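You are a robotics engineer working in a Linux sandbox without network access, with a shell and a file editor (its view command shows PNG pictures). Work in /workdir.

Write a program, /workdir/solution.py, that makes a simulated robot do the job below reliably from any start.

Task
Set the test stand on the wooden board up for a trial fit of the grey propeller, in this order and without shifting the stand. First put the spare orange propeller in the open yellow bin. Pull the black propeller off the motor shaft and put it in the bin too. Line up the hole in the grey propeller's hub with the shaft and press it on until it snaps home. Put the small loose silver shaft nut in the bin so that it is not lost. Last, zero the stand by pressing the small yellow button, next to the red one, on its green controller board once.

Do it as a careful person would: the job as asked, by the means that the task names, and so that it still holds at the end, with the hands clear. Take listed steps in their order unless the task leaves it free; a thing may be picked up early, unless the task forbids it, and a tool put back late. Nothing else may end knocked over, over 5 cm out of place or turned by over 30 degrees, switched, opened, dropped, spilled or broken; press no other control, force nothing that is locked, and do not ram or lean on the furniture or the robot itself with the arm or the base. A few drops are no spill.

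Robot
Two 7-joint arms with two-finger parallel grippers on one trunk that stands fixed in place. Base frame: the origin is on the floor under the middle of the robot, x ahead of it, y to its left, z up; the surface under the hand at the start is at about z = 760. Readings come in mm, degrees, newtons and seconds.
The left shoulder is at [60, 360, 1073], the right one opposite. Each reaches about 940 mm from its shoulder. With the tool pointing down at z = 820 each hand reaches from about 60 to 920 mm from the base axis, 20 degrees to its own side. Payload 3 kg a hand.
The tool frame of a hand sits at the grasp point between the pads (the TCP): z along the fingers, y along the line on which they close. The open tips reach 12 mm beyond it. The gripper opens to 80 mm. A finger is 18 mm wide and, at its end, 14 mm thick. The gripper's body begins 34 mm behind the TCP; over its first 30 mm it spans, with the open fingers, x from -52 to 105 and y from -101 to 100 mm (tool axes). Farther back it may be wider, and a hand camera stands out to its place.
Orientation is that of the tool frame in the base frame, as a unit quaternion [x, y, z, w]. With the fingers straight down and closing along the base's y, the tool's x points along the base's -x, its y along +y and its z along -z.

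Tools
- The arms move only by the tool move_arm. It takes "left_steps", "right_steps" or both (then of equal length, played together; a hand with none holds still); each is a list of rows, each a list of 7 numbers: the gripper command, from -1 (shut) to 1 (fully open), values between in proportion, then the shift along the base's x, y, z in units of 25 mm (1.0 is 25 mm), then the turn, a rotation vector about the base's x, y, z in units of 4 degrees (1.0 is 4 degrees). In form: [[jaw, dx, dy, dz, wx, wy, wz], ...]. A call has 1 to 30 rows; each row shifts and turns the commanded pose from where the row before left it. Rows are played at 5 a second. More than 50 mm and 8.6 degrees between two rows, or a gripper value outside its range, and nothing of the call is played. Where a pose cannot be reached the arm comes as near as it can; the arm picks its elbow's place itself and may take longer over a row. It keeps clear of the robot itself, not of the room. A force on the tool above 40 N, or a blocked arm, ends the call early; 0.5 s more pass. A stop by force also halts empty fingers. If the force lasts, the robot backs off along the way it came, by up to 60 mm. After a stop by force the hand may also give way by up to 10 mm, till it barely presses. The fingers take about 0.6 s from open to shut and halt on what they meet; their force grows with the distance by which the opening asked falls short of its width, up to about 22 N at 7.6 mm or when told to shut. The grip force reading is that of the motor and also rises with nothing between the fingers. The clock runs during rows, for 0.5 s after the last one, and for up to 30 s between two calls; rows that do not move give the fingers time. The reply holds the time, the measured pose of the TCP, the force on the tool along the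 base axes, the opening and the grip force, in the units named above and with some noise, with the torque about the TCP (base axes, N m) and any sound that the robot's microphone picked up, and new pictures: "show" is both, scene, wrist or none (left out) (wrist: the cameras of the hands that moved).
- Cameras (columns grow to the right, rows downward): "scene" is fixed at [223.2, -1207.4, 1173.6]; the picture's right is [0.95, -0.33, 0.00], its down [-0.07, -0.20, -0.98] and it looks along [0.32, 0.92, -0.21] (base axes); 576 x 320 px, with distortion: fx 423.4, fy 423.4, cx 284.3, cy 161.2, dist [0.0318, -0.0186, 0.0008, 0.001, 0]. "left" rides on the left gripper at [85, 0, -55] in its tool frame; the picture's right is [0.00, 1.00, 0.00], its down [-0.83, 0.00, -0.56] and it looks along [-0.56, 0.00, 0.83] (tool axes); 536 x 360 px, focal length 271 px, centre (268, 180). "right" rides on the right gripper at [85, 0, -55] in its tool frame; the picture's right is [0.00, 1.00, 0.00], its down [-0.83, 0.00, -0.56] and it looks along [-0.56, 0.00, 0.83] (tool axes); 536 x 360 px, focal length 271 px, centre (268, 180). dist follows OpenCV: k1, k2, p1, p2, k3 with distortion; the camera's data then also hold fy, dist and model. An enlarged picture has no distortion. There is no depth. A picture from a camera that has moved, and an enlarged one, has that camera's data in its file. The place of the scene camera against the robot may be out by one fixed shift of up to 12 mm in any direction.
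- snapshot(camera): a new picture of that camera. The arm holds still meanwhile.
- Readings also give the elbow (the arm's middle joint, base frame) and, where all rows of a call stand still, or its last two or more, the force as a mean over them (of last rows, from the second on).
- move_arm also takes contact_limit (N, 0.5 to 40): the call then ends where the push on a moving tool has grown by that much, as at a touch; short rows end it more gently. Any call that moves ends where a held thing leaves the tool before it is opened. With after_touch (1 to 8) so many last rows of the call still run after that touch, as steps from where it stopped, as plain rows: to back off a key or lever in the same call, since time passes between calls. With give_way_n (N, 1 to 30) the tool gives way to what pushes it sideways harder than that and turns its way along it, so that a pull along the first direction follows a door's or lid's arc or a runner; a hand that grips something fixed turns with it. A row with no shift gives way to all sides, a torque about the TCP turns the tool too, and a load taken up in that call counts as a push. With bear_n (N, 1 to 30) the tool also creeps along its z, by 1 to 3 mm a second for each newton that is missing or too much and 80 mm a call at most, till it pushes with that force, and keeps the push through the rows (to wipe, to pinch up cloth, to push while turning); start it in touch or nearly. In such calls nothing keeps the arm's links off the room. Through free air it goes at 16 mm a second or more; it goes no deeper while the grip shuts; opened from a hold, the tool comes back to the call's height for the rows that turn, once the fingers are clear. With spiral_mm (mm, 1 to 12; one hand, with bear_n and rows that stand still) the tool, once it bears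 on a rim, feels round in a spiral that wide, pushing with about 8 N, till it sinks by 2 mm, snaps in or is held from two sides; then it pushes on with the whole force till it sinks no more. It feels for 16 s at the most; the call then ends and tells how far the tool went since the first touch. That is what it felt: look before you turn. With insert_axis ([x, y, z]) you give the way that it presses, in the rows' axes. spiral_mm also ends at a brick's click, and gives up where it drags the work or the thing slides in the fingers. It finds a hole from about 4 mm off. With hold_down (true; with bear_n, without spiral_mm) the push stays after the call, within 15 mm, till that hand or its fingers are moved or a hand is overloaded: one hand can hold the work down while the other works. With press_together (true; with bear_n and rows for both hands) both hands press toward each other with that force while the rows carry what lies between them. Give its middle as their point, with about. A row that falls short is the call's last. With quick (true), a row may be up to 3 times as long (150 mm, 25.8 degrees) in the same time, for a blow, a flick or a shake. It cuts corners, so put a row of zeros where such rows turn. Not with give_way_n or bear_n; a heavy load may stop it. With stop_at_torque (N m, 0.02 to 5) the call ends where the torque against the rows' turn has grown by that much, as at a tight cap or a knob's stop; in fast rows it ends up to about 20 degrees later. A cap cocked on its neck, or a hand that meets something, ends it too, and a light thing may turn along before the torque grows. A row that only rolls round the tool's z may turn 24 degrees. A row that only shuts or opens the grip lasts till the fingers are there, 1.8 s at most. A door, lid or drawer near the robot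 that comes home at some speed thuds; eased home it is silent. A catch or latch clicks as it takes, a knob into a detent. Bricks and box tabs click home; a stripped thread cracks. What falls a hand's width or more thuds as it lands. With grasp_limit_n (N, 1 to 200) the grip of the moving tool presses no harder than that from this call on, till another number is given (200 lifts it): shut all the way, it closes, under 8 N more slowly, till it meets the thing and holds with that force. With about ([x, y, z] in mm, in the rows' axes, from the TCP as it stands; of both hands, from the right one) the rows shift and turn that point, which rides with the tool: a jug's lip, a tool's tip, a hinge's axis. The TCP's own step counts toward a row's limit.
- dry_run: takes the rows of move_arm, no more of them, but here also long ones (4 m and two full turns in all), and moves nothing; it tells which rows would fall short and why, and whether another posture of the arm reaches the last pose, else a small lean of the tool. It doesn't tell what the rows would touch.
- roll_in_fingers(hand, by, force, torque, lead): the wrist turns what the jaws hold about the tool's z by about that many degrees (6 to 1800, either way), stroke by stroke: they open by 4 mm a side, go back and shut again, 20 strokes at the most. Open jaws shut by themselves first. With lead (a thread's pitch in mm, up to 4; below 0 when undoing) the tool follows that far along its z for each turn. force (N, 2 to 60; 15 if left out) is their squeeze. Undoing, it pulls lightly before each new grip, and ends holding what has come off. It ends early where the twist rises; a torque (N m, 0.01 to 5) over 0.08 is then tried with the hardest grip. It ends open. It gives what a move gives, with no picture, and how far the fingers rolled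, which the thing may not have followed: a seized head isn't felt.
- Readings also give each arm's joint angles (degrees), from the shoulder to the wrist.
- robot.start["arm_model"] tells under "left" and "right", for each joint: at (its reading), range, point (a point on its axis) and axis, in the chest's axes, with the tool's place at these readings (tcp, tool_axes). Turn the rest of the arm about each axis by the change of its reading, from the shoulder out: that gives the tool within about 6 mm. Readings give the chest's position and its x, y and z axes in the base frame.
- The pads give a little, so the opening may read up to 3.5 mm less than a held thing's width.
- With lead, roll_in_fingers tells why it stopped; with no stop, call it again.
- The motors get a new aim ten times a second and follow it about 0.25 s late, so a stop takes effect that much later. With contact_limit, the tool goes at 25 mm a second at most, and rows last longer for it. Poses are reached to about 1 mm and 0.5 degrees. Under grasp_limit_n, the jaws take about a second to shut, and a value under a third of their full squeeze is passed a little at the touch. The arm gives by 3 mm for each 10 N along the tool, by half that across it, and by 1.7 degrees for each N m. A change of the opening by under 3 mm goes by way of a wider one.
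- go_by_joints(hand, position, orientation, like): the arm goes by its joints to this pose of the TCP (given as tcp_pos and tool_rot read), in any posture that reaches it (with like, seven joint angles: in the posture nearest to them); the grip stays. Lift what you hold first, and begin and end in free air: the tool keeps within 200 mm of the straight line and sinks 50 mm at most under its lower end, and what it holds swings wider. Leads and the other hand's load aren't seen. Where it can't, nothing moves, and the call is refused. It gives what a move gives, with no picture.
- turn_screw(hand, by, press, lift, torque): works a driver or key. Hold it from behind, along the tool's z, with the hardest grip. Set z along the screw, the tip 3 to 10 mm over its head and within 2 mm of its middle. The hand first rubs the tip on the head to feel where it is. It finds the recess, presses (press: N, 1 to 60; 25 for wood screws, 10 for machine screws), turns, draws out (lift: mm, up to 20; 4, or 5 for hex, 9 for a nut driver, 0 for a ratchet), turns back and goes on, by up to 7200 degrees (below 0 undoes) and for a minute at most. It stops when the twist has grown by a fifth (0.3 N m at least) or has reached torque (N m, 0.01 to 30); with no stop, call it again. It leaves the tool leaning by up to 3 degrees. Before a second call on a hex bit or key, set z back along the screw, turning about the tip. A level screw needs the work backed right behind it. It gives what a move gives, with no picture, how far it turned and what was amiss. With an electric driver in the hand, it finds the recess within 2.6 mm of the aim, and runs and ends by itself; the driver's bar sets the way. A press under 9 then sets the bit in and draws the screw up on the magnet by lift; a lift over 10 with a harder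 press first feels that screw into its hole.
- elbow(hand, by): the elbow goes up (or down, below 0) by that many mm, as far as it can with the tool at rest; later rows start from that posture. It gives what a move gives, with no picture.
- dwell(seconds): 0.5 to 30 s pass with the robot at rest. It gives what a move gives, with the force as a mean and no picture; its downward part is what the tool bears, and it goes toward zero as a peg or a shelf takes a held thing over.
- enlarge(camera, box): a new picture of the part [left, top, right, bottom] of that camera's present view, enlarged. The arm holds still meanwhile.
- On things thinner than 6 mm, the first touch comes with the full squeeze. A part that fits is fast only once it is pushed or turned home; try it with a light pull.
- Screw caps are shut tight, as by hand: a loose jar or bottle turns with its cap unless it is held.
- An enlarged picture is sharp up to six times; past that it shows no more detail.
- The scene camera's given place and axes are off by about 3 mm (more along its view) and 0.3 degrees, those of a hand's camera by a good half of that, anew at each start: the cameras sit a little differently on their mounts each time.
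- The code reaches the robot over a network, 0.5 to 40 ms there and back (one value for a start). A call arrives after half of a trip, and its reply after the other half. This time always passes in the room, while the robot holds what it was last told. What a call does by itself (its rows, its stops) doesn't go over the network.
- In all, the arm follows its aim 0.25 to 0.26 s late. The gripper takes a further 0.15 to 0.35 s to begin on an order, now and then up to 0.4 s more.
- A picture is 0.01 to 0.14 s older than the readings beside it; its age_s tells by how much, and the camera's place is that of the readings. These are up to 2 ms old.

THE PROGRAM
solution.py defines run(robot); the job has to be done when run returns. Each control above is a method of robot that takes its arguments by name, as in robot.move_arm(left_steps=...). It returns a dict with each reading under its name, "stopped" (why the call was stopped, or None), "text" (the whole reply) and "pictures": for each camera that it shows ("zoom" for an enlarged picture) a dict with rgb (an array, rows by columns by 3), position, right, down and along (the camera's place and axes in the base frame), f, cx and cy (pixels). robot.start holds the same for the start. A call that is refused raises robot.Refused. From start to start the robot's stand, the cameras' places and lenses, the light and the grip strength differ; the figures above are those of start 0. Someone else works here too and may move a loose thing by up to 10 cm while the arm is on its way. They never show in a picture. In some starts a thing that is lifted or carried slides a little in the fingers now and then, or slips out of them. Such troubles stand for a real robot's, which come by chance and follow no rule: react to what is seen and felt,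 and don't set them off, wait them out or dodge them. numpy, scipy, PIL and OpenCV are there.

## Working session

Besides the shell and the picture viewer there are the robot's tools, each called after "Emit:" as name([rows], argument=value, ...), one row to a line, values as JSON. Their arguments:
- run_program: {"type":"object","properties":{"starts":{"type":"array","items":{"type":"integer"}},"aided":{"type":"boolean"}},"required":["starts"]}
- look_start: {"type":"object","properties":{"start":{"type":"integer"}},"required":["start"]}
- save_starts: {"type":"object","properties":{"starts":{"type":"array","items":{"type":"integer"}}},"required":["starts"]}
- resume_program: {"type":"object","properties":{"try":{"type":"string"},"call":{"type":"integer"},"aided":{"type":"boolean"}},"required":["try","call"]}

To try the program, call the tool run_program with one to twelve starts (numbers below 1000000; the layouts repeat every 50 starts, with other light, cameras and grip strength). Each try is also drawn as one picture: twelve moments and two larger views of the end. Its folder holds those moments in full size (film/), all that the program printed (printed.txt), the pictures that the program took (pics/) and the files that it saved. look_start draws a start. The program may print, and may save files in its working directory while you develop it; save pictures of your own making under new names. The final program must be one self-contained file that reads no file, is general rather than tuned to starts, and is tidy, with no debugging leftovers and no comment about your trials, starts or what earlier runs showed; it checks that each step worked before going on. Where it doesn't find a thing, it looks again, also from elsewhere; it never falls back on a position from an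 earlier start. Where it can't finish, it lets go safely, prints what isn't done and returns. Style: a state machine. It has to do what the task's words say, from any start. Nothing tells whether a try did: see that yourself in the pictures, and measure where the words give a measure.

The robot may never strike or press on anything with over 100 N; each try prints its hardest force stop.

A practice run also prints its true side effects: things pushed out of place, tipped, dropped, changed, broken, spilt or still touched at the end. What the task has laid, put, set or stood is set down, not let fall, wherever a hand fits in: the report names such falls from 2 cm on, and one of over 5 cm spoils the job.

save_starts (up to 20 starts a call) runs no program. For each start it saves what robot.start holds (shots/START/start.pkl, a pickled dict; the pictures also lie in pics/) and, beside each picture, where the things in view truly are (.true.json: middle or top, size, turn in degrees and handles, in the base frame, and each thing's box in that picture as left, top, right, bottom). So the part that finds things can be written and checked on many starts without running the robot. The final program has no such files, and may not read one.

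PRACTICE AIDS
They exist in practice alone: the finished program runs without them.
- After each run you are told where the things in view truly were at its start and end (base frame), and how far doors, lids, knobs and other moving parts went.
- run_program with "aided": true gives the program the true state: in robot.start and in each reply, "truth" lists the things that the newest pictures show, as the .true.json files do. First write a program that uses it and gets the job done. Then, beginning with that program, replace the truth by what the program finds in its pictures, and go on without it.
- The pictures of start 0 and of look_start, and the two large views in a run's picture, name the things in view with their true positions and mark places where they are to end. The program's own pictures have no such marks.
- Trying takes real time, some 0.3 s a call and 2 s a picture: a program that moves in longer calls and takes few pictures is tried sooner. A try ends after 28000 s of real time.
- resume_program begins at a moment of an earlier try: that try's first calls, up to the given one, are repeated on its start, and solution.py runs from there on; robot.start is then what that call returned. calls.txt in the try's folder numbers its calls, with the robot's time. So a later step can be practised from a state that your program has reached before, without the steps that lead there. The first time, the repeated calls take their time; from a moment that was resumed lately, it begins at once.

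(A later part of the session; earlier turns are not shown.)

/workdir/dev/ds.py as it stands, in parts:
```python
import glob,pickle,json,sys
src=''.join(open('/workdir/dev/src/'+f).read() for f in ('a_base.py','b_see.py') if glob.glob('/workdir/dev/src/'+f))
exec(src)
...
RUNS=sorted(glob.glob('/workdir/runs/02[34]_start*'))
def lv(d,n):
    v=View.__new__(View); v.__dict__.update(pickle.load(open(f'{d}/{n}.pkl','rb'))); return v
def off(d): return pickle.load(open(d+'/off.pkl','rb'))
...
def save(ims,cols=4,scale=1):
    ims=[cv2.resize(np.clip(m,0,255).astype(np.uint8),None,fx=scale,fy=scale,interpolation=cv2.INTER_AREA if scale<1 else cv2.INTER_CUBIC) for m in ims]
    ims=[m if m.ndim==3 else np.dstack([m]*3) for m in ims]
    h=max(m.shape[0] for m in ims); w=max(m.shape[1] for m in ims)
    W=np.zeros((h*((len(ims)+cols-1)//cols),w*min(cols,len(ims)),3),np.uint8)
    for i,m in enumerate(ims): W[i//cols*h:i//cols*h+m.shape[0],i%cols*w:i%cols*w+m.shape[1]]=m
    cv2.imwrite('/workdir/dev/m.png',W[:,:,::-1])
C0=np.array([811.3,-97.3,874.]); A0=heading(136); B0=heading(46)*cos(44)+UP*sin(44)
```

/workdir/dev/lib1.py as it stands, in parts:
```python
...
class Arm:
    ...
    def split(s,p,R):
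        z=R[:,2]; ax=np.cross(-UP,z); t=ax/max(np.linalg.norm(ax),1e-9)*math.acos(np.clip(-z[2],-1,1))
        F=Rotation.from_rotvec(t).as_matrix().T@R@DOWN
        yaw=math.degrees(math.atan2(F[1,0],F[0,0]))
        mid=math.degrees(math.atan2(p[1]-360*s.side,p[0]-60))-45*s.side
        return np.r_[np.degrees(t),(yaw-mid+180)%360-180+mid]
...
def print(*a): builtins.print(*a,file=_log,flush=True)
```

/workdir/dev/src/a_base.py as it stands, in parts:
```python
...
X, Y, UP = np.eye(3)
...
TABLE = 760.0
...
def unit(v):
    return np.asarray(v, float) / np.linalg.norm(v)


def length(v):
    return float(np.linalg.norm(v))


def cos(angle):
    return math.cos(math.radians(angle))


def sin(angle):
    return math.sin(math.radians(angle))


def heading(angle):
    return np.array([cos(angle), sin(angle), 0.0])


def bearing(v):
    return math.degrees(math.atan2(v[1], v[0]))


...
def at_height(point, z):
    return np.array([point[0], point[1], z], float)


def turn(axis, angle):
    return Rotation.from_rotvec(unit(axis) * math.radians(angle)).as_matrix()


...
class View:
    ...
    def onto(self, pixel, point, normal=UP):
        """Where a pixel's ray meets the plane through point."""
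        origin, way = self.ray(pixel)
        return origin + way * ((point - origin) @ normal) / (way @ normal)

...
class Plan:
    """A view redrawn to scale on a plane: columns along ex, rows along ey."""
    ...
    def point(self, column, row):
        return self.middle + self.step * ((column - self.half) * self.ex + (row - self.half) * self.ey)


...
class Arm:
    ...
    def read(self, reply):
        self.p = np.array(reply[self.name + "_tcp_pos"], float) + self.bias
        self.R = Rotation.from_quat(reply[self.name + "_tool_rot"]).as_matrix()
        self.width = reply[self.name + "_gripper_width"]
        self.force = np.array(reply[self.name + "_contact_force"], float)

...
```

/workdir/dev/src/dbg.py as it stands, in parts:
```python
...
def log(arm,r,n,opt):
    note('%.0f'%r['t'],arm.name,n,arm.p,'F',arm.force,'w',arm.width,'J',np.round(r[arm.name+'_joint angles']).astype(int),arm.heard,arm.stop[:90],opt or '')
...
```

View /workdir/dev/m.png

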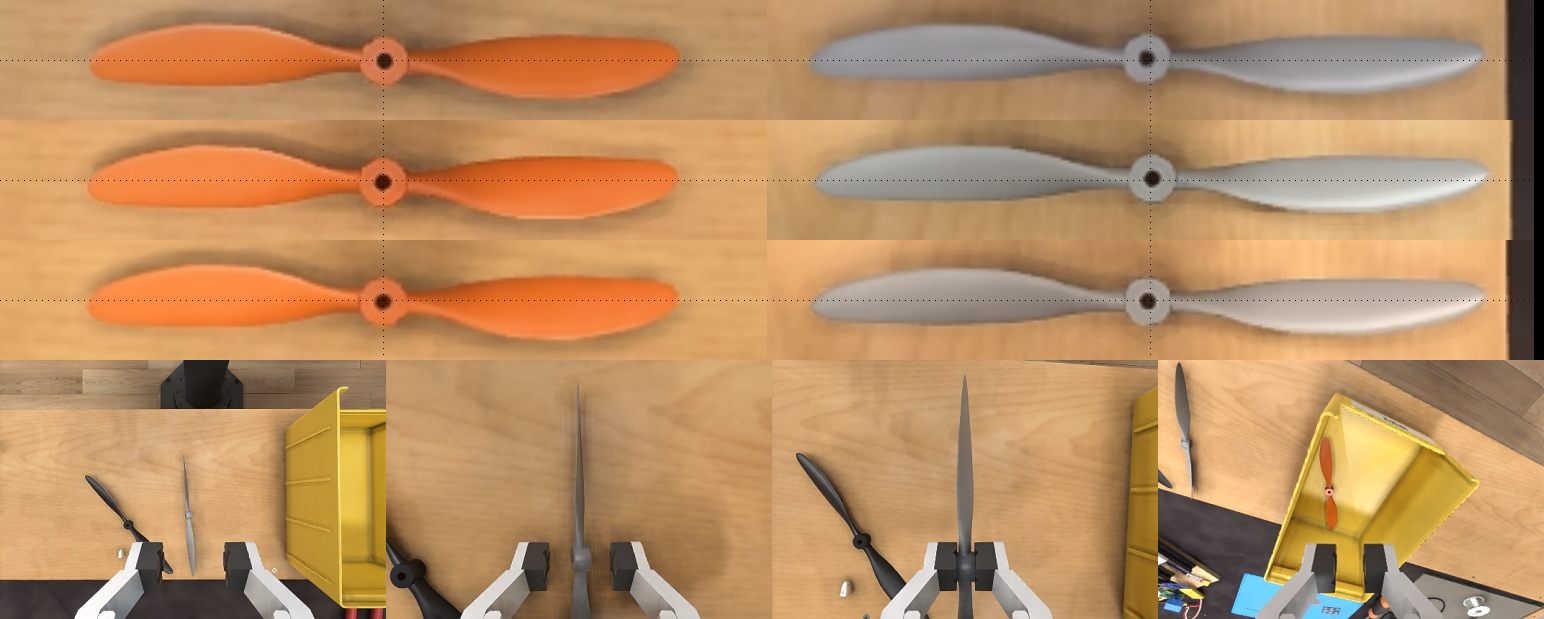

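```bash
cd /workdir/dev; cat > src/b_see.py <<'E'


# ---------------------------------------------------------------- loose things

@dataclass(frozen=True)
class Propeller:
    name: str
    span: float
    chord: float
    shade: tuple


ORANGE = Propeller("orange propeller", 178, 18.6, (1.72, 0.56, 0.66))
GREY = Propeller("grey propeller", 203, 16.6, (1.78, 0.04, 0.04))
BLACK = Propeller("black propeller", 215, 18.0, (1.36, 0.06, 0.06))
HUB_RADIUS, HUB_LENGTH, HOLE_RADIUS = 6.7, 9.0, 2.5
NUT_RADIUS, NUT_LENGTH = 5.0, 13.0
BIN_LENGTH, BIN_WIDTH, BIN_HEIGHT, BIN_FLOOR = 235.0, 150.0, 125.0, 4.0


@dataclass
class Sighting:
    """Where a thing lies, the direction of its length and how well it matched."""
    place: np.ndarray
    along: np.ndarray
    score: float
    face: str = "up"


def shades(rgb):
    """Brightness, red over green and green over blue, all as logarithms."""
    logs = np.log(rgb.astype(np.float32) + 8)
    return np.dstack([0.35 * logs.mean(axis=2), logs[..., 0] - logs[..., 1], logs[..., 1] - logs[..., 2]])


def magnitude(image):
    return np.sqrt(np.einsum("...k,...k", image, image))


def summit(scores):
    """The best score of a map, with its column and row to a fraction of a cell."""
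    _, best, _, (column, row) = cv2.minMaxLoc(scores)
    padded = np.pad(scores, 1, mode="reflect")
    lines = padded[row + 1, column:column + 3], padded[row:row + 3, column + 1]
    dx, dy = ((c - a) / max(4 * b - 2 * a - 2 * c, 1e-9) for a, b, c in lines)
    return best, column + dx, row + dy


def match(plan, image, template):
    """Slides a centred template over a plan's image; gives the best mean product and its place."""
    template = (template / np.abs(template).sum()).astype(np.float32)
    score, column, row = summit(cv2.matchTemplate(image.astype(np.float32), template, cv2.TM_CCORR))
    return score, plan.point(column + template.shape[1] // 2, row + template.shape[0] // 2)


def spot_propeller(view, kind, middle, reach):
    """Finds two blades of the right shade and length that stand out on all sides."""
    best = None
    for angle in range(0, 180, 5):
        plan = Plan(view, middle, reach + kind.span / 2, 2, heading(angle), heading(angle + 90))
        shade = shades(plan.rgb)
        strip, patch = cv2.blur(shade, (int(kind.span / 8), 3)), cv2.blur(shade, (7, 3))
        seen = cv2.blur(plan.seen.astype(np.float32), (int(kind.span / 8), 9)) > 0.8

        def beside(image, x, y=0):
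            return np.roll(image, (-round(y / 2), -round(x / 2)), (0, 1))

        stand_out = np.minimum(magnitude(strip - beside(strip, 0, 16)), magnitude(strip - beside(strip, 0, -16)))
        blade = (stand_out - np.maximum(magnitude(strip - np.float32(kind.shade)) - 0.2, 0)) * seen
        scores = np.where(np.hypot(plan.x, plan.y) < reach, np.float32(1), np.float32(0))
        both = 0
        for end in (-kind.span, kind.span):
            tip = magnitude(beside(strip, 0.27 * end) - beside(patch, 0.58 * end))
            scores = np.minimum(scores, np.minimum(beside(blade, 0.27 * end), 1.5 * tip))
            both = both + beside(blade, 0.27 * end)
        score, column, row = summit(np.minimum(scores, both / 2) * 0.7 + np.minimum(both, 4 * scores) * 0.15)
        if score > 0.1 and (best is None or score > best.score):
            best = Sighting(plan.point(column, row), plan.ex, score)
    return best


def outline(kind, x, y, face):
    """Signed distance to a propeller's edge as seen from above; x runs along it, y to its left."""
    share = np.abs(x) / (kind.span / 2)
    if face == "edge":
        middle, half = 0, np.interp(share, [0, 0.4, 1], [3, 3.5, 1])
    else:
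        stations = [0.1, 0.2, 0.3, 0.5, 0.7, 0.9, 1.0]
        middle = np.interp(share, stations, [0, 0.4, 1, 1.9, 1.1, -0.8, -1.4]) * np.sign(x) * (-1 if face == "up" else 1)
        half = np.interp(share, stations, [0.36, 0.45, 0.71, 1, 0.97, 0.67, 0.2]) * kind.chord / 2
    blades = np.maximum(np.abs(y - middle) - half, np.abs(x) - kind.span / 2)
    hub = np.maximum(np.abs(x) - HUB_RADIUS, np.abs(y) - HUB_LENGTH / 2) if face == "edge" else np.hypot(x, y) - HUB_RADIUS
    return np.minimum(blades, hub)


def fit_propeller(view, kind, rough, slack=14, faces=("up", "down", "edge")):
    """Fits the propeller's outline near a rough sighting; the score is the share of the edge that agrees."""
    plan = Plan(view, rough.place, kind.span / 2 + 6 + slack, 0.5, rough.along, np.cross(UP, rough.along))
    shade = shades(plan.rgb)
    near = plan.seen & (np.abs(plan.y) < 30)
    core = near & (np.abs(plan.y) < 2.5) & (np.abs(np.abs(plan.x) - kind.span / 4) < kind.span / 8)
    if core.sum() < 200:
        return None
    ground, own = np.median(shade[near], axis=0), np.median(shade[core], axis=0)
    if length(own - kind.shade) > 0.4 or length(own - ground) < 0.1:
        return None
    likeness = np.clip(2 * (shade - (own + ground) / 2) @ (own - ground) / length(own - ground) ** 2, -0.6, 0.6)
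    window = (slice(plan.half - 44, plan.half + 45), slice(2 * slack, -2 * slack))
    band = slice(plan.half - 44 - 2 * slack, plan.half + 45 + 2 * slack)
    best = None
    for face in faces:
        for angle in np.arange(-6, 6.1, 0.75):
            x, y = plan.x[window], plan.y[window]
            edge = outline(kind, x * cos(angle) + y * sin(angle), y * cos(angle) - x * sin(angle), face)
            template = np.where(edge < 0, np.tanh(-edge), -np.tanh(edge) * (edge < 4))
            score, place = match(plan, (likeness * plan.seen / 0.6)[band], template)
            if best is None or score > best.score:
                best = Sighting(place + plan.ey * plan.step * band.start, turn(UP, angle) @ plan.ex, score, face)
    return best if best.score > 0.35 else None


def find_propeller(view, kind, middle, reach):
    rough = spot_propeller(view, kind, at_height(middle, TABLE + 6), reach)
    return rough and fit_propeller(view, kind, rough)


def blobs(mask):
    """Outlines of a mask's regions, largest first."""
    contours, _ = cv2.findContours(mask.astype(np.uint8), cv2.RETR_EXTERNAL, cv2.CHAIN_APPROX_NONE)
    return sorted(contours, key=cv2.contourArea, reverse=True)


def find_bin(view, middle, reach):
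    """The rectangle round the largest yellow region, at the height of the rim; the score is 1 for a true fit."""
    plan = Plan(view, at_height(middle, TABLE + BIN_HEIGHT), reach, 1)
    _, red, green = np.moveaxis(shades(plan.rgb), 2, 0)
    yellow = (plan.seen & (green - red > 0.42) & (red > -0.12) & (red < 0.36)).astype(np.uint8)
    regions = blobs(cv2.morphologyEx(yellow, cv2.MORPH_OPEN, np.ones((3, 3))))
    if not regions or cv2.contourArea(cv2.convexHull(regions[0])) < 0.2 * BIN_LENGTH * BIN_WIDTH:
        return None
    centre, size, angle = cv2.minAreaRect(regions[0])
    along = heading(angle if size[0] > size[1] else angle + 90)
    misfit = max(abs(max(size) - BIN_LENGTH), abs(min(size) - BIN_WIDTH))
    return Sighting(at_height(plan.point(*centre), TABLE), along if along @ X > 0 else -along, 1 - misfit / 100)


def find_nuts(view, middle, reach, floor=TABLE):
    """Lone, compact, light and colourless spots of the nut's size."""
    step = 0.5
    plan = Plan(view, at_height(middle, floor + NUT_RADIUS), reach + 15, step)
    shade = shades(plan.rgb)
    coarse = cv2.resize(np.clip(plan.rgb, 0, 255).astype(np.uint8), None, fx=0.25, fy=0.25, interpolation=cv2.INTER_AREA)
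    ground = shades(cv2.resize(cv2.medianBlur(coarse, 15), plan.rgb.shape[1::-1]))
    paler = (ground - shade)[..., 1:].sum(axis=2)
    tint = ground[..., 1:].sum(axis=2)
    differs = np.where(tint > 0.22, paler > 0.4 * tint, (shade - ground)[..., 0] > 0.2) & plan.seen
    mask = cv2.morphologyEx(differs.astype(np.uint8), cv2.MORPH_CLOSE, np.ones((5, 5)))
    found = []
    for region in blobs(mask):
        centre, size, angle = cv2.minAreaRect(region)
        short, long = min(size) * step, max(size) * step
        if not (7 < short < 15 and 8.5 < long < 22):
            continue
        apart = np.hypot(plan.x - (centre[0] - plan.half) * step, plan.y - (centre[1] - plan.half) * step)
        inside, around = apart < 4, (apart > long / 2 + 2) & (apart < long / 2 + 5)
        own = shade[inside].mean(axis=0)
        fill = cv2.contourArea(region) / (size[0] * size[1])
        if own[0] > 1.6 and length(own[1:]) < 0.33 and fill > 0.6 and mask[around].mean() < 0.15 and plan.seen[around].mean() > 0.7:
            along = heading(angle if size[0] > size[1] else angle + 90)
            found.append(Sighting(plan.point(*centre), along, cv2.contourArea(region) * step ** 2,
                                  "up" if long < short + 2 else "edge"))
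    return found
E
cat > t6.py <<'E'
exec(open('/workdir/dev/ds.py').read())
import time
def f(s,c): return None if s is None else '%s %.0f %.2f %s'%(np.round((s.place-c)[:2],1),bearing(s.along),s.score,s.face)
for d in RUNS:
    o=off(d); t=time.time()
    v=lv(d,'sv_right'); mid=np.array([500,-190,765.])
    a=spot_propeller(v,ORANGE,mid,380); g=spot_propeller(lv(d,'sv_left'),GREY,mid*[1,-1,1],380); k=spot_propeller(v,BLACK,mid,380)
    print(d[-7:],'O',f(a,o+[550,-270,765]),'G',f(g,o+[580,-50,765]),'K',f(k,o),'%.1f'%(time.time()-t))
    print('    fine O',f(find_propeller(lv(d,'orange'),ORANGE,o+[550,-270,765],60),o+[550,-270,765]),'G',f(find_propeller(lv(d,'grey'),GREY,o+[580,-50,765],60),o+[580,-50,765]),'bin',f(find_bin(lv(d,'sv_left'),mid*[1,-1,1],350),o+[550,180,0]),f(find_bin(lv(d,'bin'),o+[550,180,0],250),o+[550,180,0]))
    print('    nut',[f(s,o+[643,-170,0]) for s in find_nuts(v,mid,380)],[f(s,o+[643,-170,0]) for s in find_nuts(lv(d,'nut'),o+[643,-170,0],80)])
E
python t6.py
```

```text
start10 O [-0.3 -2.4] 90 0.57 up G [-9.3  0.8] 175 0.34 up K [ 401.3 -117.2] 90 0.24 up 8.9
    fine O [0.3 1. ] 90 0.81 up G [-1.   0.6] -1 0.94 up bin [ 0.  -0.5] -0 0.99 up [-1.5  1. ] -0 0.96 up
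    nut ['[ 2.2 -1.2] 180 82.00 edge'] ['[ 1.2 -0.2] 180 67.50 edge']
start11 O [-0.4 -2.3] 90 0.42 up G [151.  261.9] 90 0.23 up K [234.1 -50.3] 105 0.14 up 7.3
    fine O [ 0.6 -0.1] 90 0.83 up G [0.6 0.6] 0 0.95 up bin [-0.5  0. ] -0 0.98 up [-1.   0.5] -0 0.97 up
    nut [] []
start13 O [-0.2  5.3] 90 0.44 up G [-11.8   0.1] 0 0.39 up K [ 836.6 -117. ] 50 0.18 up 7.3
    fine O [0.5 0. ] 90 0.85 up G [-0.6 -0.3] 0 0.95 up bin [ 1. -1.] -0 0.99 up [-2.  0.] -0 0.97 up
    nut [] []
start14 O [-0.3  1.6] 90 0.38 up G [-9.6 -0.9] 175 0.32 up K [344.7 -86.1] 140 0.13 up 7.6
    fine O [-0.2  1.3] 91 0.63 up G [ 0.2 -1.7] 0 0.95 up bin [-1. -1.] -1 1.00 up [-1.5 -0.5] 0 0.98 up
    nut [] ['[ 22.5 -61.2] 27 70.00 edge']
start15 O [-0.1 13.3] 95 0.22 up G [127.6 237.6] 90 0.37 up K [ 400.7 -168.8] 90 0.15 up 8.0
    fine O [0.4 3.5] 91 0.59 up G [-1.2  0.3] 0 0.94 up bin [-2.5 -0.7] 0 0.95 up [-3.5 -1. ] -0 0.98 up
    nut ['[31.8 18.8] 90 80.00 up'] []
start16 O [-1.6 -8.5] 90 0.44 up G [-48.7  -0.4] 0 0.18 up K [572.  -51.3] 0 0.15 up 7.8
    fine O [ 0.5 -0.2] 90 0.89 up G [-1.2  0.8] 0 0.94 up bin [-0.5  0.5] -0 0.99 up [-0.5  1.5] -0 0.99 up
    nut ['[-181.8 -232.2] 180 241.88 edge', '[ 2.2 -1.2] 180 89.50 edge'] ['[ 0.8 -0.7] 177 63.88 edge']
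start19 O [-1.1 -6. ] 90 0.51 up G [151.5 227. ] 90 0.28 up K [ 727.8 -231. ] 55 0.18 up 8.4
    fine O [-0.4 -0.2] 90 0.87 up G [-0.5 -1.5] 0 0.93 up bin [ 0.  -1.5] -0 0.97 up [-2.  -2.5] -0 0.99 up
    nut ['[2.5 1.2] 180 90.75 edge', '[112.8 -27.8] 54 70.25 edge', '[30.5 20.3] 135 66.75 up'] ['[1.  0.3] 177 65.50 edge']
start24 O [-0.8  2. ] 90 0.55 up G [15.3 -0.5] 0 0.34 up K [ 398.5 -110.2] 90 0.20 up 8.6
    fine O [-0.4 -0.4] 90 0.79 up G [ 1.  -0.8] 0 0.95 up bin [ 0.5 -1. ] -0 0.98 up [ 0.  -0.5] -0 0.99 up
    nut ['[ 0.  -0.8] 180 83.25 edge', '[29.  19.2] 180 59.62 up'] ['[ 0.2 -0.2] 180 70.38 edge']
start32 O [ 0.7 11.1] 90 0.43 up G [-9.2 -1.4] 0 0.40 up K [ 835.8 -269.4] 135 0.24 up 8.4
    fine O [ 0.4 -0.6] 90 0.76 up G [0.1 0.9] 0 0.94 up bin [4.5 0. ] -0 0.88 up [-1.6 -1.3] -0 0.97 up
    nut [] ['[ 0.8 -0.8] 180 65.62 edge']
start40 O [ -2.2 -13. ] 90 0.45 up G [-50.9   3.5] 0 0.19 up K [231.6 -47.8] 105 0.15 up 8.4
    fine O [ 0.1 -0.4] 90 0.86 up G [-0.4  1.7] 0 0.95 up bin [-0.2  2.5] 0 0.98 up [-1.5  2. ] -0 0.98 up
    nut ['[1.2 0.1] 175 101.25 edge', '[29.5 19.2] 180 60.88 up'] []
start42 O [-0.6 -3.8] 90 0.47 up G [-5.7 -2.5] 0 0.37 up K [ 823.8 -265.8] 140 0.18 up 7.8
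    fine O [-0.1 -0.2] 90 0.88 up G [-0.7 -1.5] 0 0.95 up bin [ 3. -1.] -0 0.93 up [-2.6 -1.3] 1 0.99 up
    nut [] []
```

```bash
cd /workdir/dev; cat > v4.py <<'E'
exec(open('/workdir/dev/ds.py').read())
ims=[]
for n in ('nut','sv_right'):
  for d in RUNS:
    o=off(d); c=o+[643,-170,765]+(np.array([22.5,-61,0]) if d.endswith('14') and n=='nut' else 0)
    p=Plan(lv(d,n),c+[10,5,0],28,0.4,Y,X); ims.append(p.rgb)
    F=shades(p.rgb); m=np.hypot(p.x+5,p.y+10)<4
    print(n,d[-2:],F[m].mean(0),np.median(F.reshape(-1,3),0))
save(ims,11,1)
E
python v4.py
```

```text
nut 10 [1.84 0.07 0.07] [1.72 0.23 0.33]
nut 11 [1.87 0.11 0.15] [1.77 0.29 0.42]
nut 13 [1.84 0.11 0.17] [1.73 0.28 0.44]
nut 14 [1.87 0.08 0.11] [1.71 0.28 0.42]
nut 15 [1.87 0.09 0.12] [1.76 0.25 0.39]
nut 16 [1.85 0.11 0.14] [1.74 0.28 0.41]
nut 19 [1.81 0.08 0.08] [1.69 0.24 0.33]
nut 24 [1.85 0.05 0.08] [1.7  0.21 0.32]
nut 32 [1.78 0.08 0.12] [1.63 0.25 0.35]
nut 40 [1.85 0.07 0.11] [1.74 0.24 0.37]
nut 42 [1.87 0.07 0.1 ] [1.76 0.24 0.38]
sv_right 10 [1.84 0.08 0.08] [1.81 0.22 0.29]
sv_right 11 [1.8  0.16 0.19] [1.8  0.24 0.35]
sv_right 13 [1.86 0.09 0.14] [1.83 0.24 0.4 ]
sv_right 14 [1.88 0.08 0.11] [1.85 0.22 0.36]
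sv_right 15 [1.91 0.05 0.11] [1.91 0.   0.29]
sv_right 16 [1.83 0.11 0.12] [1.79 0.25 0.37]
sv_right 19 [1.83 0.09 0.09] [1.8  0.22 0.27]
sv_right 24 [1.87 0.03 0.05] [1.83 0.17 0.28]
sv_right 32 [1.81 0.08 0.12] [1.79 0.2  0.33]
sv_right 40 [1.87 0.07 0.09] [1.81 0.22 0.34]
sv_right 42 [1.88 0.06 0.09] [1.84 0.22 0.34]
```

View /workdir/dev/m.png

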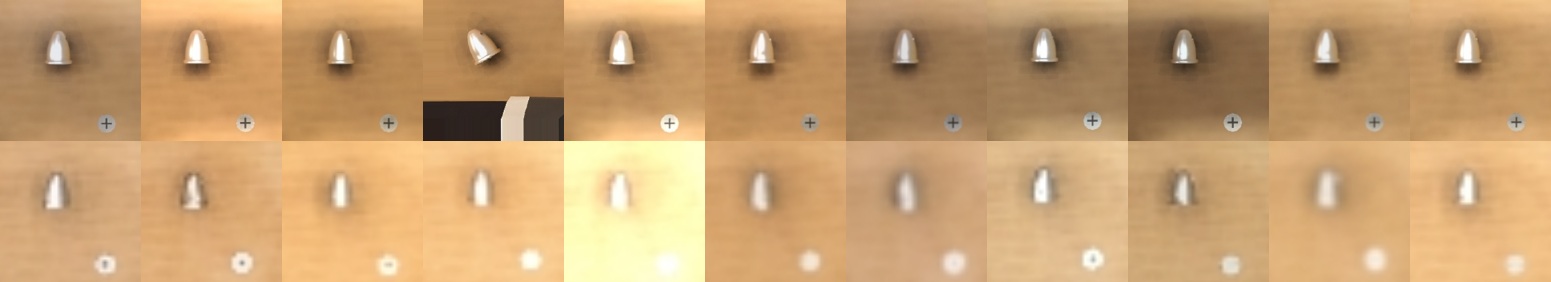

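```bash
cd /workdir/dev; cat > v5.py <<'E'
exec(open('/workdir/dev/ds.py').read())
ims=[]
for d in RUNS[3:5]:
    o=off(d)
    p=Plan(lv(d,'orange'),o+[550,-270,766],110,0.4,Y,-X); F=shades(p.rgb)
    near=p.seen&(abs(p.y)<30); core=near&(abs(p.y)<2.5)&(abs(abs(p.x)-44)<22)
    g,w=np.median(F[near],0),np.median(F[core],0); print(g,w)
    lk=np.clip(2*(F-(w+g)/2)@(w-g)/length(w-g)**2,-.6,.6)
    sl=slice(p.half-60,p.half+60)
    ims+= [p.rgb[sl],(lk[sl]+.6)*210,np.clip(F[sl,:,1]*350,0,255)]
save(ims,3,0.9)
E
python v5.py
```

```text
[1.8  0.27 0.42] [1.69 0.64 0.8 ]
[1.87 0.17 0.37] [1.75 0.47 0.77]
```

View /workdir/dev/m.png

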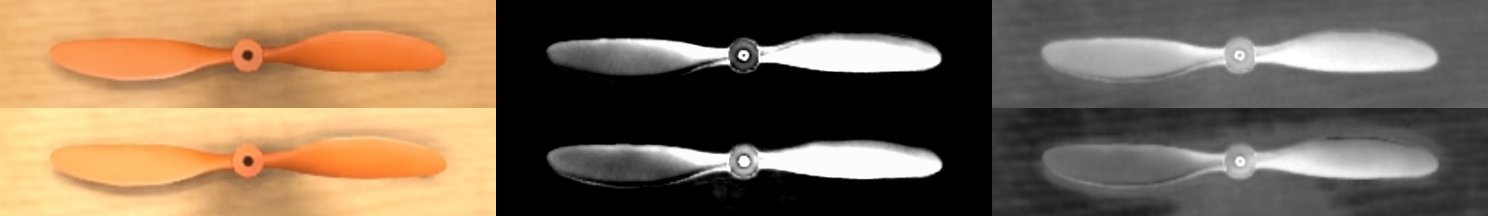

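```bash
cd /workdir/dev; python - <<'E'
s=open('src/b_see.py').read()
a=s.index('def spot_propeller'); b=s.index('def outline')
s=s[:a]+'''def peaks(scores, least, apart):
    """Local maxima of a map as (score, column, row), best first."""
    top = (scores >= cv2.dilate(scores, np.ones((apart, apart)))) & (scores > least)
    return sorted(((scores[row, column], column, row) for row, column in np.argwhere(top)), reverse=True)


def distinct(sightings, apart, count):
    """The best few sightings that lie apart from each other."""
    kept = []
    for sighting in sorted(sightings, key=lambda s: -s.score):
        if len(kept) < count and all(length(sighting.place - other.place) > apart for other in kept):
            kept.append(sighting)
    return kept


def spot_propellers(view, kind, middle, reach):
    """Places where two blades of the right shade and length stand out on all sides."""
    def beside(image, x, y=0):
        return np.roll(image, (-round(y / 2), -round(x / 2)), (0, 1))

    found = []
    for angle in range(0, 180, 5):
        plan = Plan(view, middle, reach + 0.6 * kind.span, 2, heading(angle), heading(angle + 90))
        shade = shades(plan.rgb)
        strip, patch = cv2.blur(shade, (int(kind.span / 6), 3)), cv2.blur(shade, (7, 3))
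        seen = cv2.blur(plan.seen.astype(np.float32), (int(kind.span / 6), 5)) > 0.5
        stand_out = np.minimum(magnitude(strip - beside(strip, 0, 16)), magnitude(strip - beside(strip, 0, -16)))
        blade = (stand_out - np.maximum(magnitude(strip - np.float32(kind.shade)) - 0.2, 0)) * seen
        ends = [np.minimum(beside(blade, 0.3 * end), 1.5 * magnitude(beside(strip, 0.3 * end) - beside(patch, 0.58 * end)))
                for end in (-kind.span, kind.span)]
        scores = np.sqrt(np.maximum(ends[0], 0) * np.maximum(ends[1], 0)) * (np.hypot(plan.x, plan.y) < reach)
        found += [Sighting(plan.point(column, row), plan.ex, score) for score, column, row in peaks(scores, 0.08, 15)[:4]]
    return distinct(found, 30, 5)


'''+s[b:]
a=s.index('def fit_propeller'); b=s.index('def blobs')
s=s[:a]+'''def fit_propeller(view, kind, rough):
    """Fits the propeller's outline near a rough sighting; the score is the share of it that agrees."""
    slack = 40
    plan = Plan(view, rough.place, kind.span / 2 + 6 + slack / 2, 0.5, rough.along, np.cross(UP, rough.along))
    shade = shades(plan.rgb)
    near = plan.seen & (np.abs(plan.y) < 30)
    core = near & (np.abs(plan.y) < 2.5) & (np.abs(np.abs(plan.x) - 0.28 * kind.span) < kind.span / 10)
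    if core.sum() < 200:
        return None
    ground, own = np.median(shade[near], axis=0), np.median(shade[core], axis=0)
    if length(own - kind.shade) > 0.4 or length(own - ground) < 0.1:
        return None
    likeness = (shade - ground) @ unit(own - ground)
    level = max(np.percentile(likeness[core], 25), 0.5 * length(own - ground))
    likeness = (np.clip((likeness / level - 0.55) / 0.25, -1, 1) * plan.seen)[plan.half - 70:plan.half + 71]
    x, y = (ticks[plan.half - 48:plan.half + 49, slack:-slack] for ticks in (plan.x, plan.y))
    fits = []
    for face in ("up", "down", "edge"):
        for angle in np.arange(-6, 6.1, 0.75):
            edge = outline(kind, x * cos(angle) + y * sin(angle), y * cos(angle) - x * sin(angle), face)
            score, place = match(plan, likeness, -np.tanh(edge) * (edge < 4))
            fits.append(Sighting(place, turn(UP, angle) @ plan.ex, score, face))
    best = max(fits, key=lambda fit: fit.score)
    contrast, hole = find_hole(view, at_height(best.place, rough.place[2] + 3), UP, 4)
    if contrast > 0.15:
        best.place = at_height(hole, rough.place[2])
    return best if best.score > 0.45 else None


def find_hole(view, middle, normal, reach):
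    """The dark bore in a light hub's face near middle, and its contrast."""
    ex = unit(np.cross(normal, view.axes[1]))
    plan = Plan(view, middle, reach + HUB_RADIUS, 0.2, ex, np.cross(normal, ex))
    radius = np.hypot(plan.x, plan.y)[int(reach * 5):-int(reach * 5), int(reach * 5):-int(reach * 5)]
    bore, face = radius < HOLE_RADIUS, (radius > HOLE_RADIUS) & (radius < HUB_RADIUS - 2)
    return match(plan, np.log(plan.rgb.mean(axis=2) + 8), face / face.sum() - bore / bore.sum())


def find_propeller(view, kind, middle, reach, floor=TABLE):
    fits = (fit_propeller(view, kind, rough) for rough in spot_propellers(view, kind, at_height(middle, floor + 6), reach))
    return max(filter(None, fits), key=lambda fit: fit.score, default=None)


'''+s[b:]
s=s.replace('''    """Slides a centred template over a plan's image; gives the best mean product and its place."""
    template = (template / np.abs(template).sum()).astype(np.float32)
    score, column, row = summit(cv2.matchTemplate(image.astype(np.float32), template, cv2.TM_CCORR))
    return score, plan.point(column + template.shape[1] // 2, row + template.shape[0] // 2)
''','''    """Slides a template over an image that is centred on the plan; gives the best mean product and its place."""
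    template = (template / np.abs(template).sum()).astype(np.float32)
    scores = cv2.matchTemplate(image.astype(np.float32), template, cv2.TM_CCORR)
    score, column, row = summit(scores)
    return score, plan.point(plan.half + column - scores.shape[1] // 2, plan.half + row - scores.shape[0] // 2)
''')
a=s.index('def find_nuts')
s=s[:a]+'''def find_nuts(view, middle, reach, floor=TABLE):
    """Lone, light and colourless spots as long as the nut; its flanks mirror the ground and may be missing."""
    step = 0.5
    plan = Plan(view, at_height(middle, floor + NUT_RADIUS + 1), reach + 15, step)
    shade = shades(plan.rgb)
    coarse = cv2.resize(np.clip(plan.rgb, 0, 255).astype(np.uint8), None, fx=0.25, fy=0.25, interpolation=cv2.INTER_AREA)
    ground = shades(cv2.resize(cv2.medianBlur(coarse, 15), plan.rgb.shape[1::-1]))
    tint, own_tint = ground[..., 1:].sum(axis=2), shade[..., 1:].sum(axis=2)
    differs = np.where(tint > 0.2, own_tint < 0.7 * tint, (shade - ground)[..., 0] > 0.2) & plan.seen
    mask = cv2.morphologyEx(differs.astype(np.uint8), cv2.MORPH_CLOSE, np.ones((5, 5)))
    blur = 1.5 * length(plan.middle - view.origin) / view.f
    found = []
    for region in blobs(cv2.morphologyEx(mask, cv2.MORPH_OPEN, np.ones((3, 3)))):
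        centre, size, _ = cv2.minAreaRect(region)
        short, long = min(size) * step, max(size) * step
        if not (3.5 < short < 2 * NUT_RADIUS + 3 + blur and 8.3 < long < NUT_LENGTH + 3 + blur):
            continue
        apart = np.hypot(plan.x - (centre[0] - plan.half) * step, plan.y - (centre[1] - plan.half) * step)
        around = (apart > long / 2 + 3) & (apart < long / 2 + 6)
        own = shade[apart < 3].mean(axis=0)
        if own[0] > 1.62 and length(own[1:]) < 0.35 and mask[around].mean() < 0.15 and plan.seen[around].mean() > 0.7:
            moments = cv2.moments(region)
            angle = math.degrees(math.atan2(2 * moments["mu11"], moments["mu20"] - moments["mu02"])) / 2
            found.append(Sighting(plan.point(*centre), heading(angle), 1 - abs(long - NUT_LENGTH) / 10))
    return distinct(found, 10, 6)
'''
open('src/b_see.py','w').write(s)
E
cat > t6.py <<'E'
exec(open('/workdir/dev/ds.py').read())
import time
def f(s,c): return None if s is None else '%s %.0f %.2f %s'%(np.round((s.place-c)[:2],1),bearing(s.along),s.score,s.face)
for d in RUNS:
    o=off(d); t=time.time()
    v=lv(d,'sv_right'); mid=np.array([500,-190,765.])
    a=find_propeller(v,ORANGE,mid,330); g=find_propeller(lv(d,'sv_left'),GREY,mid*[1,-1,1],330); k=find_propeller(v,BLACK,mid,330)
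    print(d[-2:],'O',f(a,o+[550,-270,765]),'G',f(g,o+[580,-50,765]),f(find_propeller(v,GREY,mid,330),o+[580,-50,765]),'K',f(k,o),'%.1f'%(time.time()-t),'fine O',f(find_propeller(lv(d,'orange'),ORANGE,o+[550,-270,765],60),o+[550,-270,765]),'G',f(find_propeller(lv(d,'grey'),GREY,o+[580,-50,765],60),o+[580,-50,765]))
    print('    nut',[f(s,o+[643,-170,0]) for s in find_nuts(v,mid,380)],[f(s,o+[643,-170,0]) for s in find_nuts(lv(d,'nut'),o+[643,-170,0],80)])
E
python t6.py | tr -d "'" | sed 's/ up//g'
```

```text
10 O [ 0.7 -0. ] 91 0.70 G [-1.6  0.1] 179 0.78 [ 1.  -0.8] -1 0.88 K [ 396.6 -103.9] 89 0.50 down 19.4 fine O [0.2 0.4] 90 0.86 G [-1.1  0.6] -1 0.95
    nut [[ 2. -1.] -6 0.90, [  81.  -370.5] 56 0.70, [31.2 19. ] -85 0.60, [147.2 -31.9] 62 0.49] [[ 1.  -0.2] -4 1.00]
11 O [ 0.8 -2. ] 92 0.68 G None None K None 14.6 fine O [ 0.6 -0.2] 90 0.92 G [0.5 0.6] 0 0.96
    nut [[ 2.3 -2.1] -2 0.93, [30.5 17. ] -56 0.60] [[ 0.8 -1. ] -3 0.95]
13 O [0.7 0.4] 91 0.71 G [ 0.5 -0. ] -1 0.84 [ 0.4 -0.1] -1 0.85 K [ 810.4 -254.6] 141 0.56 edge 20.6 fine O [ 0.4 -0.2] 90 0.93 G [-0.8 -0.3] 0 0.96
    nut [[2. 0.] -1 1.00, [236.9  84.3] -26 0.65, [31.5 19.2] 18 0.60] [[1.2 0.2] -0 0.95]
14 O [-0.8  0.8] 91 0.72 G [ 0.3 -1.1] -1 0.74 [-0.7  0.2] -1 0.90 K None 19.8 fine O [-0.4 -0.1] 90 0.89 G [ 0.2 -1.8] 0 0.96
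    nut [[1. 0.] 0 0.90, [-368.6   33.7] 48 0.80, [29.2 20. ] -80 0.60] [[ 22.6 -61.5] 32 0.98]
15 O [ 0.8 -0.8] 91 0.71 G [-0.7  0. ] 0 0.72 [ 0.2 -1.4] 0 0.72 K [ 270.7 -265.7] 90 0.50 edge 15.2 fine O [0.5 0.1] 90 0.82 G [-1.6  0.2] 0 0.96
    nut [[ 2.2 -1.2] -2 0.95, [31.8 18.8] -41 0.85, [ 119.2 -432.5] 7 0.75, [-367.8  -34. ] 86 0.70, [ 109.2 -415.2] 34 0.57, [156.4 -10.7] 46 0.54] [[ 1.5 -0.9] -2 0.98]
16 O [-0.1 -0.3] 92 0.59 G None [-0.2 -1.1] 0 0.86 K None 16.5 fine O [ 0.3 -0.7] 90 0.92 G [-1.2  0.8] 0 0.95
    nut [[ 1.8 -1. ] 1 0.75, [29.5 18.8] -2 0.60, [115.4 -25.4] 66 0.56] [[ 0.8 -0.8] -3 0.95]
19 O [-0.4  0.3] 91 0.74 G [145.6 251.3] 91 0.50 None K None 16.3 fine O [-0.4 -0.1] 90 0.89 G [-0.5 -1.5] -1 0.95
    nut [[-419.7  -14.7] 87 0.83, [30.2 20. ] -28 0.75, [2.  1.2] 3 0.70, [113.3 -24.3] 54 0.50] [[1.  0.2] -6 0.99]
24 O [-1.  -0.6] 91 0.80 G [ 2.3 -0.1] -1 0.73 [-1.6 -1. ] 0 0.89 K [ 263.1 -344. ] 90 0.54 down 15.5 fine O [-0.4 -0.6] 90 0.92 G [ 1.4 -0.9] 0 0.96
    nut [[ 0. -1.] -6 0.90, [-370.8  -57.2] -69 0.85, [28.8 19. ] -24 0.65, [  81.  -369.8] 47 0.65, [156.8  -9.5] 12 0.65, [ 28.2 252.5] -5 0.55] [[ 0.2 -0.5] -3 0.95]
32 O [ 0.1 -1. ] 90 0.85 G [-0.2 -0.9] 0 0.81 [-0.3 -1.7] 0 0.86 K [ 849.2 -277.7] 142 0.51 19.4 fine O [ 0.4 -0.6] 90 0.92 G [-0.1  0.8] 0 0.95
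    nut [[ 1.2 -1.5] 0 0.95, [179.9  63.9] 65 0.87, [286.5  30.2] 84 0.85, [ 272.8 -163. ] -2 0.85, [226.   -3.5] 56 0.85, [218.4  25.1] -28 0.75] [[ 0.5 -0.8] -2 1.00]
40 O [-1.6 -0.6] 91 0.64 G [144.4 242. ] 89 0.49 down None K None 15.1 fine O [-0.1 -0.6] 90 0.91 G [-0.4  1.6] 0 0.96
    nut [[112.4 -27.5] 51 0.85, [ 0.8 -0. ] -5 0.73, [29.  19.2] -2 0.70] [[ 0.5 -0.5] -3 1.00]
42 O [-0.7  0.4] 90 0.70 G [-0.4 -2.4] 0 0.85 [-0.3  0.5] -1 0.84 K [ 825.7 -269.1] 141 0.66 edge 21.1 fine O [-0.3 -0.4] 90 0.93 G [-0.6 -1.6] 0 0.97
    nut [[180.8  63.1] 49 0.97, [138.  -32.1] 68 0.96, [ 0.8 -0.8] -2 0.95, [227.5  -2.2] 57 0.90, [ 258.9 -453. ] -56 0.85, [ 240.4 -137.1] -55 0.81] [[0.5 0. ] -1 1.00]
```

```bash
cd /workdir/dev; cat > v6.py <<'E'
exec(open('/workdir/dev/ds.py').read())
ims=[]
for n in ('soz_right','soz_left','motor1','motor'):
  for d in RUNS[:12:2]:
    o=off(d)
    p=Plan(lv(d,n),o+C0-27*A0,64,0.5,A0,np.cross(-UP,A0)); ims.append(p.rgb*(0.5+0.5*p.seen[...,None]))
save(ims,6,1)
E
python v6.py
```

```text
(no output)
```

View /workdir/dev/m.png

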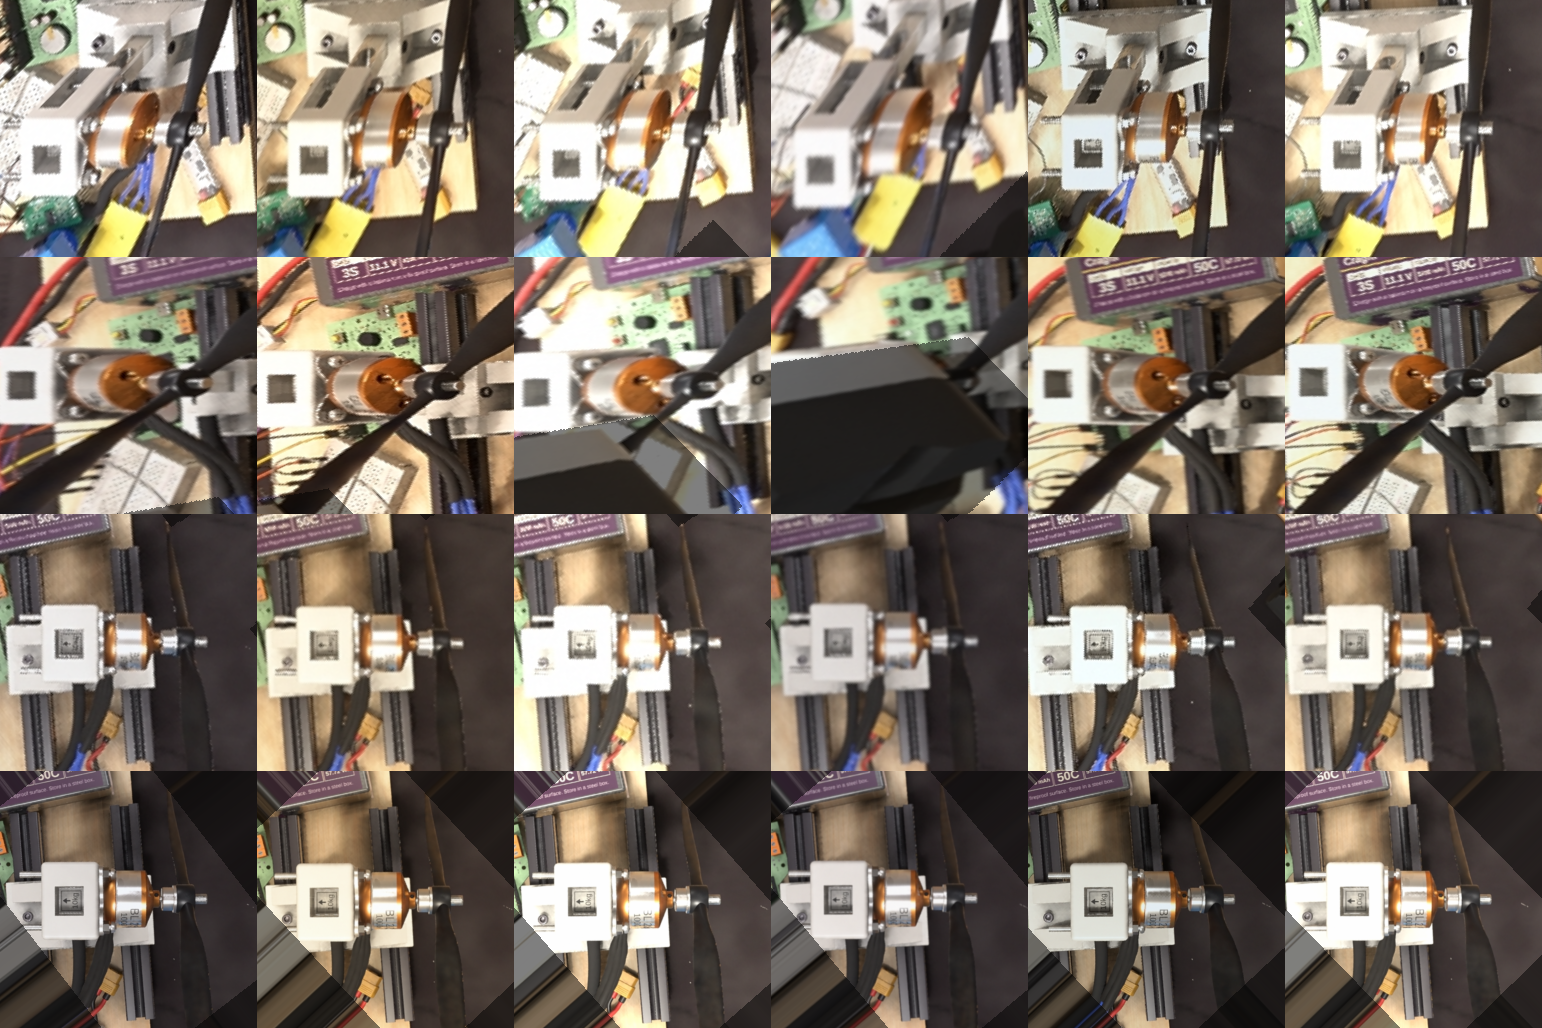

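```bash
cd /workdir/dev; cat > src/c_stand.py <<'E'


# ---------------------------------------------------------------- the test stand

AXIS_HEIGHT = 114.0
SHAFT_TIP = 12.0  # ahead of the middle of a seated hub
WHITE, SILVER, COPPER, DARK = (1.87, 0.04, 0.06), (1.81, 0.05, 0.07), (1.68, 0.42, 0.5), (1.42, 0.05, 0.03)
# From the rear: start and end along the axis (0 is the hub's middle), radius at both, shade.
MOTOR = [(-42, -38.5, 12, 12, (1.7, 0.08, 0.1)), (-38.5, -33.5, 10, 13, COPPER), (-33.5, -21, 14, 14, SILVER),
         (-21, -19.5, 14, 14, COPPER), (-19.5, -15, 14, 6, COPPER), (-15, -11.3, 3.5, 3.5, COPPER),
         (-11.3, -5, 5.8, 5.8, SILVER), (-5, -3.2, 6.7, 6.7, SILVER), (-3.2, 5.8, 6.7, 6.7, DARK),
         (5.8, SHAFT_TIP, 2.4, 2.4, SILVER)]
MOUNT = [(-67, -42, 17.7, (1.75, 0.06, 0.08), -15), (-67, -42, 17.7, WHITE, 15.5), (-61.5, -48.5, 6.5, (1.7, 0.04, 0.06), 15.5)]


def draw_motor(plan, view, hub, axis, reach):
    """The motor and its mount as they would show on a plan that is centred on hub, and where they are."""
    size = int(reach / plan.step)
    image, mask = np.zeros((2 * size + 1, 2 * size + 1, 3), np.float32), np.zeros((2 * size + 1,) * 2, np.uint8)
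    left = np.cross(UP, axis)
    ring = np.array([left * cos(angle) + UP * sin(angle) for angle in range(0, 360, 15)])
    parts = [(np.vstack([start * axis + near * ring, end * axis + far * ring]), shade) for start, end, near, far, shade in MOTOR]
    block = [(np.array([s * axis + t * left + z * UP for s in (start, end) for t in (-half, half) for z in (low, 15.5)]), shade)
             for start, end, half, shade, low in MOUNT]
    from_front = (view.origin - hub) @ axis > -30
    for points, shade in block + parts if from_front else parts[::-1] + block:
        rays = hub + points - view.origin
        flat = view.origin + rays * ((hub - view.origin)[2] / rays[:, 2:]) - plan.middle
        corners = cv2.convexHull(np.round((flat @ np.array([plan.ex, plan.ey]).T / plan.step + size) * 16).astype(np.int32))
        cv2.fillConvexPoly(image, corners, shade, cv2.LINE_8, 4)
        cv2.fillConvexPoly(mask, corners, 1, cv2.LINE_8, 4)
    return image, mask


def correlate(image, template, mask):
    """Normalised correlation of a masked template; flat regions score low."""
    weight = mask.astype(np.float32) / mask.sum()
    centred = (template - (template * weight[..., None]).sum(axis=(0, 1))) * mask[..., None]
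    product = cv2.matchTemplate(image, centred * weight[..., None], cv2.TM_CCORR)
    spread = cv2.matchTemplate(magnitude(image) ** 2, weight, cv2.TM_CCORR)
    for channel in cv2.split(image):
        spread -= cv2.matchTemplate(channel, weight, cv2.TM_CCORR) ** 2
    own = (magnitude(centred) ** 2 * weight).sum()
    return 2 * product / (np.maximum(spread, 0) + own)


def fit_motor(view, middle, reach, angles, step):
    """The best match of the motor model near middle; gives the hub's place and the shaft's direction."""
    middle = at_height(middle, TABLE + AXIS_HEIGHT)
    plan = Plan(view, middle, reach + 70, step)
    image = shades(plan.rgb) * plan.seen[..., None] + np.float32(SILVER) * ~plan.seen[..., None]
    fits = []
    for angle in angles:
        axis = heading(angle)
        scores = correlate(image, *draw_motor(plan, view, middle + 27 * axis, axis, 70))
        score, column, row = summit(scores)
        bell = plan.point(plan.half + column - scores.shape[1] // 2, plan.half + row - scores.shape[0] // 2)
        fits.append(Sighting(bell + 27 * axis, axis, score))
    return max(fits, key=lambda fit: fit.score)


def spot_motors(view):
    """Tries the motor model on every copper-coloured patch in view."""
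    plan = Plan(view, view.onto(view.centre, UP * (TABLE + AXIS_HEIGHT)), 350, 2)
    shade = shades(plan.rgb)
    copper = np.exp(-(magnitude(shade - np.float32(COPPER)) / 0.22) ** 2) * plan.seen
    light = np.exp(-(magnitude(shade - np.float32(WHITE)) / 0.2) ** 2) * plan.seen
    patches = (cv2.GaussianBlur(copper, (0, 0), 3) - cv2.GaussianBlur(copper, (0, 0), 12)) * cv2.GaussianBlur(light, (0, 0), 12)
    fits = [fit_motor(view, plan.point(column, row), 20, range(0, 360, 10), 1.5) for _, column, row in peaks(patches, 0.004, 15)[:12]]
    return distinct([fit for fit in fits if fit.score > 0.35], 40, 3)
E
sed -i "s/('a_base.py','b_see.py')/('a_base.py','b_see.py','c_stand.py')/" ds.py
cat > t7.py <<'E'
exec(open('/workdir/dev/ds.py').read())
import time
def f(s,c): return None if s is None else '%s %.1f %.2f'%(np.round((s.place-c)[:2],1),bearing(s.along),s.score)
for d in RUNS:
    o=off(d); t=time.time(); C=o+C0
    print(d[-2:],'R',[f(s,C) for s in spot_motors(lv(d,'so_right'))],'L',[f(s,C) for s in spot_motors(lv(d,'so_left'))],'%.1f'%(time.time()-t))
    s=fit_motor(lv(d,'motor'),C-27*A0,8,np.arange(130,142,.5),.3); q=fit_motor(lv(d,'motor1'),C-27*A0,40,np.arange(0,360,4),1)
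    print('     top',f(q,C),f(s,C),'s,t %.2f %.2f'%((s.place-C)@A0,(s.place-C)@np.cross(UP,A0)))
E
python t7.py | tr -d "'"
```

```text
Traceback (most recent call last):
  File "/workdir/dev/t7.py", line 6, in <module>
    print(d[-2:],'R',[f(s,C) for s in spot_motors(lv(d,'so_right'))],'L',[f(s,C) for s in spot_motors(lv(d,'so_left'))],'%.1f'%(time.time()-t))
                                      ~~~~~~~~~~~^^^^^^^^^^^^^^^^^^
  File "<string>", line 559, in spot_motors
  File "<string>", line 545, in fit_motor
  File "<string>", line 529, in correlate
cv2.error: OpenCV(4.12.0) /io/opencv/modules/imgproc/src/templmatch.cpp:1168: error: (-215:Assertion failed) (depth == CV_8U || depth == CV_32F) && type == _templ.type() && _img.dims() <= 2 in function 'matchTemplate'
```

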